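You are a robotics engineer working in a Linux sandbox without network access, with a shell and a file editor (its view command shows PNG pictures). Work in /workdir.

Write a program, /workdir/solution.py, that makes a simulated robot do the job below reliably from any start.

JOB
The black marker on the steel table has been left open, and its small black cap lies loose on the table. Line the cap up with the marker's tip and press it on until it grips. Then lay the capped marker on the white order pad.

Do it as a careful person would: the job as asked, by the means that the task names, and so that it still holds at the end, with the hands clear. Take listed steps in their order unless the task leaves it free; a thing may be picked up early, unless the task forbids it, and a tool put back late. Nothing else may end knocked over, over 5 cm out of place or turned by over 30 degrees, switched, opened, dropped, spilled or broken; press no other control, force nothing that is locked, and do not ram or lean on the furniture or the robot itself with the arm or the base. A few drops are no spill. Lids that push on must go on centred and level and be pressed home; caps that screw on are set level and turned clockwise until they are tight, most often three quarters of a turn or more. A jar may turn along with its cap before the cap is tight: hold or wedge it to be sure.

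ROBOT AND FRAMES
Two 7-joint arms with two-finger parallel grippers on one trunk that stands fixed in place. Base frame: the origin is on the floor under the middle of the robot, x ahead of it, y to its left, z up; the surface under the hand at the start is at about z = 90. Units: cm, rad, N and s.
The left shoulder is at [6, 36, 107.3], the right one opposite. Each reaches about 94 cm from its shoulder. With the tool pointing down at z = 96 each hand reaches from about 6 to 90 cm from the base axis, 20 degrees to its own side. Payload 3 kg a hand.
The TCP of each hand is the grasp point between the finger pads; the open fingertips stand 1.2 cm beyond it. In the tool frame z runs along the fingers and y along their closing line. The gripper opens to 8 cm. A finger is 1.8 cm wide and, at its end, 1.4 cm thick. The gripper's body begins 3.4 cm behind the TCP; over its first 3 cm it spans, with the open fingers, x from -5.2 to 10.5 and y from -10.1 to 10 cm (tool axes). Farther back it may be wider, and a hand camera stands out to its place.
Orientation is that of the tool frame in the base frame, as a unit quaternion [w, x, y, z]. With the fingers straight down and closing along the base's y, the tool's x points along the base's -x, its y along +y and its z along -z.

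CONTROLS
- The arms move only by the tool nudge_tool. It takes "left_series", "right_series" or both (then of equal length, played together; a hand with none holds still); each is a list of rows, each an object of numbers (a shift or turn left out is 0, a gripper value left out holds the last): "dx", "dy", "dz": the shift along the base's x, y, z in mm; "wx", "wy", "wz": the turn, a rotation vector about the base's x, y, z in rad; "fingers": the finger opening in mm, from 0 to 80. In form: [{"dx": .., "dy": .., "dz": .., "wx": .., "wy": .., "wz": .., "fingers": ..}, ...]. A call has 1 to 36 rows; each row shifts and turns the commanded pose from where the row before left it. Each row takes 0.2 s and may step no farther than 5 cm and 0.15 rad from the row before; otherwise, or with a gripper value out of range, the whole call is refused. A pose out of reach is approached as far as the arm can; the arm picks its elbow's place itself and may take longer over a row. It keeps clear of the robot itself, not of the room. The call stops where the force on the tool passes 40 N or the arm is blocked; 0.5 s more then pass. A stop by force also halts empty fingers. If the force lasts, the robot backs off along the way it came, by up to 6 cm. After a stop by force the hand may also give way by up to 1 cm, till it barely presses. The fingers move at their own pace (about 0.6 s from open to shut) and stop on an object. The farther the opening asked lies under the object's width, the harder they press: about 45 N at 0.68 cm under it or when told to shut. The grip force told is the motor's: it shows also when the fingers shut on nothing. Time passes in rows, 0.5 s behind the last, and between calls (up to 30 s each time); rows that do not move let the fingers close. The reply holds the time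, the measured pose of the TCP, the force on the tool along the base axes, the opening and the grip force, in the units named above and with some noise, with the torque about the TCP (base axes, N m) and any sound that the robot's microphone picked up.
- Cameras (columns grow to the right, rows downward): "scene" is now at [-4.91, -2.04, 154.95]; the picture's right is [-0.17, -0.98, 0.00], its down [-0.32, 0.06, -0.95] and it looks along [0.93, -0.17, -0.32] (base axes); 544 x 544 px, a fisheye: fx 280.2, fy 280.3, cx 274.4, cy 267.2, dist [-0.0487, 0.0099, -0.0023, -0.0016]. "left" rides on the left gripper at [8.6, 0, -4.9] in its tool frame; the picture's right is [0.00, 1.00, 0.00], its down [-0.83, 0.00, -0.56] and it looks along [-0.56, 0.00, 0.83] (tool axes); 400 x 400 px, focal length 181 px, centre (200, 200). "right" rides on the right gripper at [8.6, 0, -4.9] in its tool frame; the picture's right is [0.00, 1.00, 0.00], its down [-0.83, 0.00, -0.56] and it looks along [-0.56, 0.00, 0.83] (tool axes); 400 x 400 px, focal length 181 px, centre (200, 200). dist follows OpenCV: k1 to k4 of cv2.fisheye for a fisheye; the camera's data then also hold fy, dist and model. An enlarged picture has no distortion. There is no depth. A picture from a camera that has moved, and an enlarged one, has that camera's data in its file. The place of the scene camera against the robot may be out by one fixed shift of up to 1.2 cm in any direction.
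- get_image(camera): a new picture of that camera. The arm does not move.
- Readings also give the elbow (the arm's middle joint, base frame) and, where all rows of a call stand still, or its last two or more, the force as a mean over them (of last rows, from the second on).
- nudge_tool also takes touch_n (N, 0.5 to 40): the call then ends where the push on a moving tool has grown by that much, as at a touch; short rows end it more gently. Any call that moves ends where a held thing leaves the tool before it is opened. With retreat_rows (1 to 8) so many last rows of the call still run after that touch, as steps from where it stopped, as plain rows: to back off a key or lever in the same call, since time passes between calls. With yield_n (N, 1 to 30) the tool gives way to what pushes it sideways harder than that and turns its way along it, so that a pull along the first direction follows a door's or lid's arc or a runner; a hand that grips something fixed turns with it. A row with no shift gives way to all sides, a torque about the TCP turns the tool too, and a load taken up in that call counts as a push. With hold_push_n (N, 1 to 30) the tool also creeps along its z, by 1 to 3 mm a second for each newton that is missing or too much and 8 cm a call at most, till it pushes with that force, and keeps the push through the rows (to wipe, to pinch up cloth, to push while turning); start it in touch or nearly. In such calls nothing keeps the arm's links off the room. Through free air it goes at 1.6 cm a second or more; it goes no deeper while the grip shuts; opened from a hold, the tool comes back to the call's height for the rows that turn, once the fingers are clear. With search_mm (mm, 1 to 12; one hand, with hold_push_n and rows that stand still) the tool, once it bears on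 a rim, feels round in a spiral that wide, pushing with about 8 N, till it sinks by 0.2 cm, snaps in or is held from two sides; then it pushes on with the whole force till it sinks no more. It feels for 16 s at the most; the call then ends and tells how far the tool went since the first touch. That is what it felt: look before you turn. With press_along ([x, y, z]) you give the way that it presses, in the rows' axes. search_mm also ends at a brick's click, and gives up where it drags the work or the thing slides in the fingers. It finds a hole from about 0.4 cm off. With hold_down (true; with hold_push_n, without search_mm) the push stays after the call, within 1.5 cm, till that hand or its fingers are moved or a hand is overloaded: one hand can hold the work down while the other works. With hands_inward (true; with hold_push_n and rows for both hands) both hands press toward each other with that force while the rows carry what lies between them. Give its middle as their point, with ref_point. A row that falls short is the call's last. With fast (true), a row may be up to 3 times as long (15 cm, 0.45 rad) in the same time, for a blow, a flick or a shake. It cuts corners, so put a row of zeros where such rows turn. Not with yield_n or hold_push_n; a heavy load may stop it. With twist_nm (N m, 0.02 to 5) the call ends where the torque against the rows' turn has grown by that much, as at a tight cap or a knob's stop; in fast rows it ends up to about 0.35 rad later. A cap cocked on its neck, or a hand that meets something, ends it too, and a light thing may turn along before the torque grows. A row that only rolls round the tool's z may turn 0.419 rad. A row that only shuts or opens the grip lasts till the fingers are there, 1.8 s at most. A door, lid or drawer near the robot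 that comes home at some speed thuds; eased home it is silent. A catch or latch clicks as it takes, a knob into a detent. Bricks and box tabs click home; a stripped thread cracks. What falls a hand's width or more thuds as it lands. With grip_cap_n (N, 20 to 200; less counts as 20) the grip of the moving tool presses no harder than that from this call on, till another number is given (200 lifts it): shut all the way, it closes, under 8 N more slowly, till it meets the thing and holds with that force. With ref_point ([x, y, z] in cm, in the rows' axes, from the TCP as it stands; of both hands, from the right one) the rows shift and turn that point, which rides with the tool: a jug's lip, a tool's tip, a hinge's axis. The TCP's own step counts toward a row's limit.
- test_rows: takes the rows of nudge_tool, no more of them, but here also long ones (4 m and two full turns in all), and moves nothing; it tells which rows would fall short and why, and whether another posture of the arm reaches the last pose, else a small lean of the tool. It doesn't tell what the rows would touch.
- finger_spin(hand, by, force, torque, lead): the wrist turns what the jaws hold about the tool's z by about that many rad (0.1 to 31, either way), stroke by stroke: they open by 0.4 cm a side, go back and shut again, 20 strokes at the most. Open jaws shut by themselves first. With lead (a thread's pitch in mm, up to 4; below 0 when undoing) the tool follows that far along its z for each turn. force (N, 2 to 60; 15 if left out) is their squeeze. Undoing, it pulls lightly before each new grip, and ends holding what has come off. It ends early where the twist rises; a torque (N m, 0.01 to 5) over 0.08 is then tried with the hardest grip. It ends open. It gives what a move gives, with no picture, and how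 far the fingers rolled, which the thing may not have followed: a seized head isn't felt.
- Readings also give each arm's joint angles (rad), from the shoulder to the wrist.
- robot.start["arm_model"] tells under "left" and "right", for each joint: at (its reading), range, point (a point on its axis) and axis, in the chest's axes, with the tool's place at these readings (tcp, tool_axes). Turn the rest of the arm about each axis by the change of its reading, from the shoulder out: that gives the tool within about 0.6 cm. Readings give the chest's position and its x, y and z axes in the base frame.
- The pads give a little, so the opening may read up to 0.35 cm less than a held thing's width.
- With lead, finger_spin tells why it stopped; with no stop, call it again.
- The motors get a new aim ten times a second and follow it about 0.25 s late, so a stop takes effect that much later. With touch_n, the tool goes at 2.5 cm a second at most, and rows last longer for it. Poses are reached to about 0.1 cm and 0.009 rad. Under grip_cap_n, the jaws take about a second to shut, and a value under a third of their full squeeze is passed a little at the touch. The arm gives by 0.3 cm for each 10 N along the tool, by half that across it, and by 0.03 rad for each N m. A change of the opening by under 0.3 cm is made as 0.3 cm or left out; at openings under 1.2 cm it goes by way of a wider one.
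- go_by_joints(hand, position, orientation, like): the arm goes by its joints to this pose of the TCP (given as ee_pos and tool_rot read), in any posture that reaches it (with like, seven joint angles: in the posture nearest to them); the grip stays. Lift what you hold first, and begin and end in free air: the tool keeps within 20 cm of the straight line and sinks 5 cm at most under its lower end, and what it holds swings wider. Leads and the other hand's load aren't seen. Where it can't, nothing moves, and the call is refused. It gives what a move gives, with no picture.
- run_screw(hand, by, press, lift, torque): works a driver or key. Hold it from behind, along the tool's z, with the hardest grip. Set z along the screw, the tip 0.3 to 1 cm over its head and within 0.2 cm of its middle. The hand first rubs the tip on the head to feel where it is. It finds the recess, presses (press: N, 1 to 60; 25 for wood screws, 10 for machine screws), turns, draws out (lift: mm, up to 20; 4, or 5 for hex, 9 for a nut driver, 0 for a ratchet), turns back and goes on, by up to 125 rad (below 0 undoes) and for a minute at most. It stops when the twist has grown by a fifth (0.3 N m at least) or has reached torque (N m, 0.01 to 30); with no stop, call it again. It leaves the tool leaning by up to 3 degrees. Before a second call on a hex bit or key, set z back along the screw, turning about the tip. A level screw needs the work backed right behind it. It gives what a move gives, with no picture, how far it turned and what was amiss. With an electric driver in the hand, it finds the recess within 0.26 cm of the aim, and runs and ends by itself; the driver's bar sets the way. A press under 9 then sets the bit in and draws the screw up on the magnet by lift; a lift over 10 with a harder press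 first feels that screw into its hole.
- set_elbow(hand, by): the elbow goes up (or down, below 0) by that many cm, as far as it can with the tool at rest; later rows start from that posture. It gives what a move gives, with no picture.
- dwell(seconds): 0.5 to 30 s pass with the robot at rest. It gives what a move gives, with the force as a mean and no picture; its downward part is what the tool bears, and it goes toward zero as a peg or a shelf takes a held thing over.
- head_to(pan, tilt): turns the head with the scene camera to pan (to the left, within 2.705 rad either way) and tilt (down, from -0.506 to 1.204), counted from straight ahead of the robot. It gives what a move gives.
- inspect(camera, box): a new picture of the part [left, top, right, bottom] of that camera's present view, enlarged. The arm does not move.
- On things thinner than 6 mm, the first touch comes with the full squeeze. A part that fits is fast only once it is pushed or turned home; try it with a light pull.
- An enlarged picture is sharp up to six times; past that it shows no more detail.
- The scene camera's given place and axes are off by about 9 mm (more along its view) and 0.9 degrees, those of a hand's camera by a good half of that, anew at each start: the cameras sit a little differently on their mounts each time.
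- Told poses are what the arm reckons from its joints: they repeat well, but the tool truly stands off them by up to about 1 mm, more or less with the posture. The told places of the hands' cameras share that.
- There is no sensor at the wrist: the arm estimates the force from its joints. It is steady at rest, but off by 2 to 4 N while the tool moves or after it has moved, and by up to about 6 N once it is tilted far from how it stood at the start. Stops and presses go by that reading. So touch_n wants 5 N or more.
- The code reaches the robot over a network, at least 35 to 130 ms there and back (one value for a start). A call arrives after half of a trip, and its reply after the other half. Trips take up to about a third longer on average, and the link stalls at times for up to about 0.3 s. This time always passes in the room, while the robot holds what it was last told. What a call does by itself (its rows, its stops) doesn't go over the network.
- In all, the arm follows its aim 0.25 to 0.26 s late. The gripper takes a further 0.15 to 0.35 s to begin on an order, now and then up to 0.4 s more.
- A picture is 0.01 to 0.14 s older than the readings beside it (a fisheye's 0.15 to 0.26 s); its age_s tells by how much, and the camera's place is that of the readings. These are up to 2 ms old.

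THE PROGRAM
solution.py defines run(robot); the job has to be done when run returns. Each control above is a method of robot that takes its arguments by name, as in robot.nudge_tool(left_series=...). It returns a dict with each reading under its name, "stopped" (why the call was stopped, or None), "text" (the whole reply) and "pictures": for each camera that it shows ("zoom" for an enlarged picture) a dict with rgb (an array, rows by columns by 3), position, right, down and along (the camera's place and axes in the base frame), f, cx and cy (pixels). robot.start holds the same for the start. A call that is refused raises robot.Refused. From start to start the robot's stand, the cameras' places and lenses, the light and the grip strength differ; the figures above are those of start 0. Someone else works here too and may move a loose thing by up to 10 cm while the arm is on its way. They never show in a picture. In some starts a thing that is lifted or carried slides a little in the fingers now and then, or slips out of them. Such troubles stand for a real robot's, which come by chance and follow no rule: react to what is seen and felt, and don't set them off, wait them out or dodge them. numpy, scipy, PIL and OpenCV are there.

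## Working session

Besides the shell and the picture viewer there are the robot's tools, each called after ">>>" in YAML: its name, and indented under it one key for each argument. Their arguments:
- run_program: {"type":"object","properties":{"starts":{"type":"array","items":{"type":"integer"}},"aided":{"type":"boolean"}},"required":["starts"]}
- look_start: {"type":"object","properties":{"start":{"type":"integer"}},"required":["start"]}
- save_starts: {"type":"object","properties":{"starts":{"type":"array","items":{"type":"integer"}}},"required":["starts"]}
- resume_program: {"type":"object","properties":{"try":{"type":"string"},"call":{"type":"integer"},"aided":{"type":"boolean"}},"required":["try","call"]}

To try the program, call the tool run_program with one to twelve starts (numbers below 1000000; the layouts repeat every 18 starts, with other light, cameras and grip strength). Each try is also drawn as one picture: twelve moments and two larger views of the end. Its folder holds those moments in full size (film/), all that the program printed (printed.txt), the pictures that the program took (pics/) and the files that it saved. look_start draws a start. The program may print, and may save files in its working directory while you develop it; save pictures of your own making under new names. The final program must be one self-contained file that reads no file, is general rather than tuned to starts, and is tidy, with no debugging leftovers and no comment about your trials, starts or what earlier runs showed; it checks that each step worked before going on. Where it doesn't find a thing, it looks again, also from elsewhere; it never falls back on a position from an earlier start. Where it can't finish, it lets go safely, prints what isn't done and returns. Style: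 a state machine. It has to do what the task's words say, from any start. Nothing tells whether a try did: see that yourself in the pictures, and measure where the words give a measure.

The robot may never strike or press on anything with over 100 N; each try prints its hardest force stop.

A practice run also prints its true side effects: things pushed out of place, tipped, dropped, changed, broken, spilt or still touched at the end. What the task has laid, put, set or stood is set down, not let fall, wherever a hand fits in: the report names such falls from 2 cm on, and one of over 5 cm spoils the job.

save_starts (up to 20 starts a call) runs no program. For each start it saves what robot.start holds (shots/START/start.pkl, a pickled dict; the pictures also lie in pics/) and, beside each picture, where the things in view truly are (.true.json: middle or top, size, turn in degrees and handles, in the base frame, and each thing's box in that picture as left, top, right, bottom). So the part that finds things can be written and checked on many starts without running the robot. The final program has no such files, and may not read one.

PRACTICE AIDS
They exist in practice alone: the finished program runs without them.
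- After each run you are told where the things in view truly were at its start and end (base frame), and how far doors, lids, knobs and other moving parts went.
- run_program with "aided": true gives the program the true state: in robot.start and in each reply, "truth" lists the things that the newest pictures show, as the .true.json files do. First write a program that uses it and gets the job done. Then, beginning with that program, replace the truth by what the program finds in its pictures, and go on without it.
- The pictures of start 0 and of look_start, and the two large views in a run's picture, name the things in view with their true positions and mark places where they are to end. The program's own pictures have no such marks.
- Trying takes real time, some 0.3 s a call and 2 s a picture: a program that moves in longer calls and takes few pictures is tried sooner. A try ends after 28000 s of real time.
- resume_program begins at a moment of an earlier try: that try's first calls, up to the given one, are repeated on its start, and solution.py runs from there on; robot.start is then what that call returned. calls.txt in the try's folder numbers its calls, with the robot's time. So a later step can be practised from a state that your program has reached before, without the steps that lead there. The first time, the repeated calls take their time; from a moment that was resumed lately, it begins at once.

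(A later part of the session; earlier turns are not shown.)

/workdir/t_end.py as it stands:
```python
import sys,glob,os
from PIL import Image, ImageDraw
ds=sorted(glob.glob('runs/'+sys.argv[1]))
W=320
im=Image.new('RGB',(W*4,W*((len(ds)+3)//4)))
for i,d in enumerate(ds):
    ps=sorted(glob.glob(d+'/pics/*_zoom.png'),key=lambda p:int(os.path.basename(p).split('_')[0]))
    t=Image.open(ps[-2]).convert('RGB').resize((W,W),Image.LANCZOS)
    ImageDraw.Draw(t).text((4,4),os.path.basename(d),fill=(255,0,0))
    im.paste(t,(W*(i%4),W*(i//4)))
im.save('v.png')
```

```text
truly, at the start (base frame, cm): marker middle [69.3, -14.5, 90.7], turned -78.0 degrees; order pad middle [65.8, 6.8, 90.7], turned -66.0 degrees; lid side flap middle [68.5, 20.8, 96.5], turned to 99.4 degrees (shut 104.0, open 0.0); box lid middle [62.9, 28.2, 96.1], turned to 98.4 degrees (shut 98.0, open 0.0); bottle cap middle [75.9, -3.3, 108.5], turned -70.0 degrees; fried-chicken box middle [65.8, 29.4, 95.9], turned -67.0 degrees; corner tab middle [59.8, -28.5, 92.5], turned to 0.0 degrees (shut 89.0, open 0.0); side wall panel middle [51.8, -32.8, 92.5], turned to -0.0 degrees (shut 80.0, open 0.0); side wall panel middle [51.6, -32.9, 92.5], turned to -0.0 degrees (shut 80.0, open 0.0); side wall panel middle [51.5, -33.4, 92.3], turned to 0.0 degrees (shut 80.0, open 0.0); fried-chicken box middle [81.7, 10.4, 97.9], turned -44.0 degrees; marker cap middle [62.1, -11.0, 92.1], turned -90.0 degrees; lid side flap middle [67.7, -24.8, 92.5], turned to -0.0 degrees (shut 101.0, open 0.0); fried-chicken box middle [85.9, 12.3, 99.4], turned -21.0 degrees; frosted bottle middle [75.9, -3.3, 99.4], turned -70.0 degrees; corner tab middle [43.5, -36.7, 92.5], turned to 0.0 degrees (shut 89.0, open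 0.0)
truly, at the end (base frame, cm): marker middle [64.3, 6.4, 91.5], turned -94.0 degrees; order pad middle [65.9, 6.8, 90.7], turned -66.0 degrees; corner tab middle [43.3, -37.0, 92.5], turned to 0.0 degrees (shut 89.0, open 0.0); corner tab middle [43.5, -36.7, 92.5], turned to 0.0 degrees (shut 89.0, open 0.0); side wall panel middle [51.6, -32.9, 92.5], turned to -0.0 degrees (shut 80.0, open 0.0); side wall panel middle [51.8, -32.8, 92.5], turned to -0.0 degrees (shut 80.0, open 0.0); corner tab middle [43.2, -37.5, 92.3], turned to 0.0 degrees (shut 89.0, open 0.0); box lid middle [62.9, 28.2, 96.1], turned to 98.4 degrees (shut 98.0, open 0.0); corner tab middle [59.8, -28.5, 92.5], turned to 0.0 degrees (shut 89.0, open 0.0); front wall panel middle [49.1, -48.1, 92.5], turned to 0.0 degrees (shut 83.0, open 0.0); blue-backed box blank middle [57.3, -44.0, 92.5], turned -63.0 degrees; fried-chicken box middle [65.8, 29.4, 95.9], turned -67.0 degrees; front wall panel middle [49.0, -48.5, 92.3], turned to 0.0 degrees (shut 83.0, open 0.0); stiff spare blank middle [63.4, -40.9, 91.9], turned -62.0 degrees; stiff spare blank middle [63.6, -40.8, 92.0], turned -61.0 degrees; stiff spare blank middle [63.5, -41.3, 91.6], turned -64.0 degrees
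truly, parts that move: lid side flap turns from 104 (shut) to 0 (open) degrees: 99.4 at the start, 99.4 to 99.4 on the way, 99.4 at the end; box lid turns from 98 (shut) to 0 (open) degrees: 98.4 at the start, 98.4 to 98.4 on the way, 98.4 at the end; corner tab turns from 89 (shut) to 0 (open) degrees: 0 at the start, 0 to 0 on the way, 0 at the end; side wall panel turns from 80 (shut) to 0 (open) degrees: -0 at the start, -0 to -0 on the way, -0 at the end; side wall panel turns from 80 (shut) to 0 (open) degrees: -0 at the start, -0 to -0 on the way, -0 at the end; side wall panel turns from 80 (shut) to 0 (open) degrees: 0 at the start, 0 to 0 on the way, 0 at the end; lid side flap turns from 101 (shut) to 0 (open) degrees: -0 at the start, -0 to -0 on the way, -0 at the end; corner tab turns from 89 (shut) to 0 (open) degrees: 0 at the start, 0 to 0 on the way, 0 at the end
The capped marker lies on the order pad.

start 220: the program ran to its end; ended at 162 s after 144 calls; force stops 0; side effects: none; picture: runs/033_start220/film.png
truly, at the start (base frame, cm): marker middle [74.3, -9.5, 90.7], turned -78.0 degrees; order pad middle [70.8, 11.8, 90.7], turned -66.0 degrees; side wall panel middle [56.6, -27.9, 92.5], turned to -0.0 degrees (shut 80.0, open 0.0); side wall panel middle [56.8, -27.8, 92.5], turned to -0.0 degrees (shut 80.0, open 0.0); side wall panel middle [56.5, -28.4, 92.3], turned to 0.0 degrees (shut 80.0, open 0.0); corner tab middle [48.5, -31.7, 92.5], turned to 0.0 degrees (shut 89.0, open 0.0); corner tab middle [48.3, -32.0, 92.5], turned to 0.0 degrees (shut 89.0, open 0.0); corner tab middle [48.7, -32.1, 92.4], turned to 0.0 degrees (shut 89.0, open 0.0); corner tab middle [48.2, -32.5, 92.3], turned to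 0.0 degrees (shut 89.0, open 0.0); corner tab middle [64.8, -23.5, 92.5], turned to 0.0 degrees (shut 89.0, open 0.0); box lid middle [67.9, 33.2, 96.1], turned to 98.4 degrees (shut 98.0, open 0.0); fried-chicken box middle [70.8, 34.4, 95.9], turned -67.0 degrees; marker cap middle [67.1, -6.0, 92.1], turned -90.0 degrees; lid side flap middle [72.7, -19.8, 92.5], turned to -0.0 degrees (shut 101.0, open 0.0); blue-backed box blank middle [62.3, -39.0, 92.5], turned -63.0 degrees; front wall panel middle [54.1, -43.1, 92.5], turned to 0.0 degrees (shut 83.0, open 0.0)
truly, at the end (base frame, cm): marker middle [69.3, 11.2, 91.5], turned -95.0 degrees; order pad middle [70.8, 11.8, 90.7], turned -66.0 degrees; corner tab middle [48.3, -32.0, 92.5], turned to 0.0 degrees (shut 89.0, open 0.0); corner tab middle [48.5, -31.7, 92.5], turned to 0.0 degrees (shut 89.0, open 0.0); corner tab middle [48.2, -32.5, 92.3], turned to 0.0 degrees (shut 89.0, open 0.0); side wall panel middle [56.6, -27.9, 92.5], turned to -0.0 degrees (shut 80.0, open 0.0); front wall panel middle [54.1, -43.1, 92.5], turned to 0.0 degrees (shut 83.0, open 0.0); front wall panel middle [54.0, -43.5, 92.3], turned to 0.0 degrees (shut 83.0, open 0.0); box lid middle [67.9, 33.2, 96.1], turned to 98.4 degrees (shut 98.0, open 0.0); blue-backed box blank middle [62.3, -39.0, 92.5], turned -63.0 degrees; corner tab middle [64.8, -23.5, 92.5], turned to 0.0 degrees (shut 89.0, open 0.0); fried-chicken box middle [70.8, 34.4, 95.9], turned -67.0 degrees; stiff spare blank middle [68.4, -35.9, 91.9], turned -62.0 degrees; stiff spare blank middle [68.6, -35.8, 92.0], turned -61.0 degrees; stiff spare blank middle [68.5, -36.3, 91.6], turned -64.0 degrees; stiff spare blank middle [68.3, -35.8, 91.1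], turned -62.0 degrees
truly, parts that move: side wall panel turns from 80 (shut) to 0 (open) degrees: -0 at the start, -0 to -0 on the way, -0 at the end; side wall panel turns from 80 (shut) to 0 (open) degrees: -0 at the start, -0 to -0 on the way, -0 at the end; side wall panel turns from 80 (shut) to 0 (open) degrees: 0 at the start, 0 to 0 on the way, 0 at the end; corner tab turns from 89 (shut) to 0 (open) degrees: 0 at the start, 0 to 0 on the way, 0 at the end; corner tab turns from 89 (shut) to 0 (open) degrees: 0 at the start, 0 to 0 on the way, 0 at the end; corner tab turns from 89 (shut) to 0 (open) degrees: 0 at the start, 0 to 0 on the way, 0 at the end; corner tab turns from 89 (shut) to 0 (open) degrees: 0 at the start, 0 to 0 on the way, 0 at the end; corner tab turns from 89 (shut) to 0 (open) degrees: 0 at the start, 0 to 0 on the way, 0 at the end
The capped marker lies on the order pad.

start 221: the program ran to its end; ended at 180 s after 171 calls; force stops 0; side effects: none; picture: runs/033_start221/film.png
truly, at the start (base frame, cm): marker middle [69.3, -9.5, 90.7], turned -78.0 degrees; order pad middle [65.8, 11.8, 90.7], turned -66.0 degrees; side wall panel middle [51.6, -27.9, 92.5], turned to -0.0 degrees (shut 80.0, open 0.0); side wall panel middle [51.8, -27.8, 92.5], turned to -0.0 degrees (shut 80.0, open 0.0); side wall panel middle [51.7, -28.2, 92.3], turned to -0.0 degrees (shut 80.0, open 0.0); side wall panel middle [51.5, -28.4, 92.3], turned to 0.0 degrees (shut 80.0, open 0.0); corner tab middle [59.8, -23.5, 92.5], turned to 0.0 degrees (shut 89.0, open 0.0); corner tab middle [60.0, -23.5, 92.5], turned to -0.0 degrees (shut 89.0, open 0.0); corner tab middle [59.9, -24.0, 92.3], turned to -0.0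 degrees (shut 89.0, open 0.0); corner tab middle [43.5, -31.7, 92.5], turned to 0.0 degrees (shut 89.0, open 0.0); corner tab middle [43.7, -32.1, 92.4], turned to 0.0 degrees (shut 89.0, open 0.0); corner tab middle [43.3, -32.0, 92.5], turned to 0.0 degrees (shut 89.0, open 0.0); corner tab middle [43.2, -32.5, 92.3], turned to 0.0 degrees (shut 89.0, open 0.0); blue-backed box blank middle [57.3, -39.0, 92.5], turned -63.0 degrees; lid side flap middle [67.6, -20.1, 92.3], turned to 0.0 degrees (shut 101.0, open 0.0); lid side flap middle [67.7, -19.8, 92.5], turned to -0.0 degrees (shut 101.0, open 0.0)
truly, at the end (base frame, cm): marker middle [64.2, 11.4, 91.5], turned -105.0 degrees; order pad middle [65.8, 11.8, 90.7], turned -66.0 degrees; corner tab middle [43.3, -32.0, 92.5], turned to 0.0 degrees (shut 89.0, open 0.0); corner tab middle [43.5, -31.7, 92.5], turned to 0.0 degrees (shut 89.0, open 0.0); corner tab middle [43.2, -32.5, 92.3], turned to 0.0 degrees (shut 89.0, open 0.0); side wall panel middle [51.6, -27.9, 92.5], turned to -0.0 degrees (shut 80.0, open 0.0); side wall panel middle [51.8, -27.8, 92.5], turned to -0.0 degrees (shut 80.0, open 0.0); box lid middle [62.9, 33.2, 96.1], turned to 98.4 degrees (shut 98.0, open 0.0); front wall panel middle [49.1, -43.1, 92.5], turned to 0.0 degrees (shut 83.0, open 0.0); front wall panel middle [49.0, -43.5, 92.3], turned to 0.0 degrees (shut 83.0, open 0.0); blue-backed box blank middle [57.3, -39.0, 92.5], turned -63.0 degrees; fried-chicken box middle [65.8, 34.4, 95.9], turned -67.0 degrees; corner tab middle [59.8, -23.5, 92.5], turned to 0.0 degrees (shut 89.0, open 0.0); stiff spare blank middle [63.6, -36.1, 92.2], turned -62.0 degrees; stiff spare blank middle [63.4, -35.9, 91.9], turned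 -62.0 degrees; stiff spare blank middle [63.6, -35.8, 92.0], turned -61.0 degrees
truly, parts that move: side wall panel turns from 80 (shut) to 0 (open) degrees: -0 at the start, -0 to -0 on the way, -0 at the end; side wall panel turns from 80 (shut) to 0 (open) degrees: -0 at the start, -0 to -0 on the way, -0 at the end; side wall panel turns from 80 (shut) to 0 (open) degrees: -0 at the start, -0 to -0 on the way, -0 at the end; side wall panel turns from 80 (shut) to 0 (open) degrees: 0 at the start, 0 to 0 on the way, 0 at the end; corner tab turns from 89 (shut) to 0 (open) degrees: 0 at the start, 0 to 0 on the way, 0 at the end; corner tab turns from 89 (shut) to 0 (open) degrees: -0 at the start, -0 to -0 on the way, -0 at the end; corner tab turns from 89 (shut) to 0 (open) degrees: -0 at the start, -0 to -0 on the way, -0 at the end; corner tab turns from 89 (shut) to 0 (open) degrees: 0 at the start, 0 to 0 on the way, 0 at the end
TAKE_MARKER: the part has slipped out of the right hand
The capped marker lies on the order pad.
```

```bash
cd /workdir && python t_end.py '033*'; md5sum solution.py /tmp/final_v1.py runs/033_start221/solution.py; for d in runs/033_*; do echo $(basename $d) $(cat $d/printed.txt | tr '\n' '|'); done
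```

```text
b645a8ac7bb9ead5a5d93aeb30c1d7e4  solution.py
b645a8ac7bb9ead5a5d93aeb30c1d7e4  /tmp/final_v1.py
b645a8ac7bb9ead5a5d93aeb30c1d7e4  runs/033_start221/solution.py
033_start210 The capped marker lies on the order pad.|
033_start211 The capped marker lies on the order pad.|
033_start212 The capped marker lies on the order pad.|
033_start213 The capped marker lies on the order pad.|
033_start214 The capped marker lies on the order pad.|
033_start215 The capped marker lies on the order pad.|
033_start216 The capped marker lies on the order pad.|
033_start217 The capped marker lies on the order pad.|
033_start218 The capped marker lies on the order pad.|
033_start219 The capped marker lies on the order pad.|
033_start220 The capped marker lies on the order pad.|
033_start221 TAKE_MARKER: the part has slipped out of the right hand|The capped marker lies on the order pad.|
```

View /workdir/v.png

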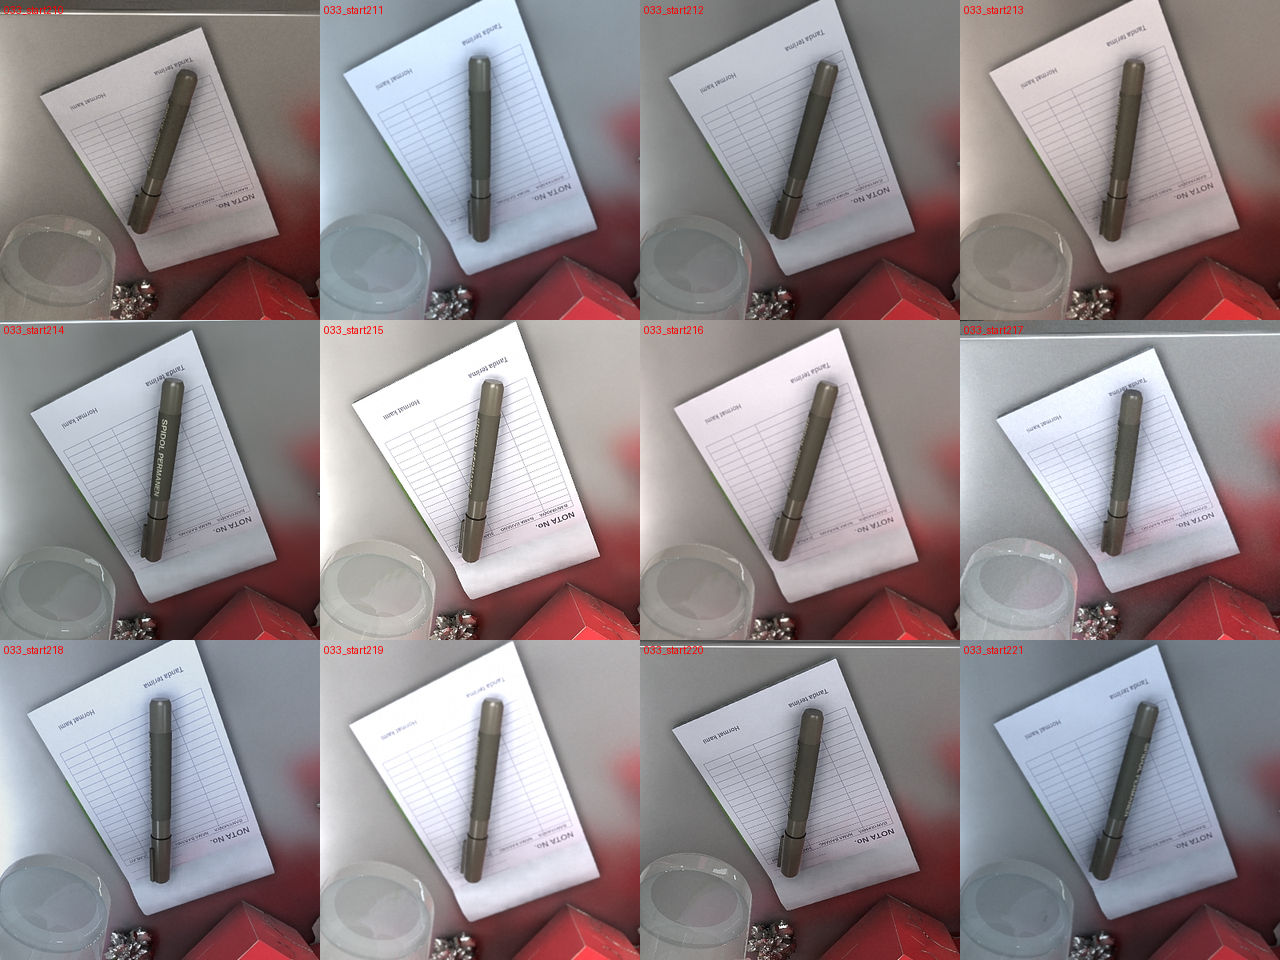

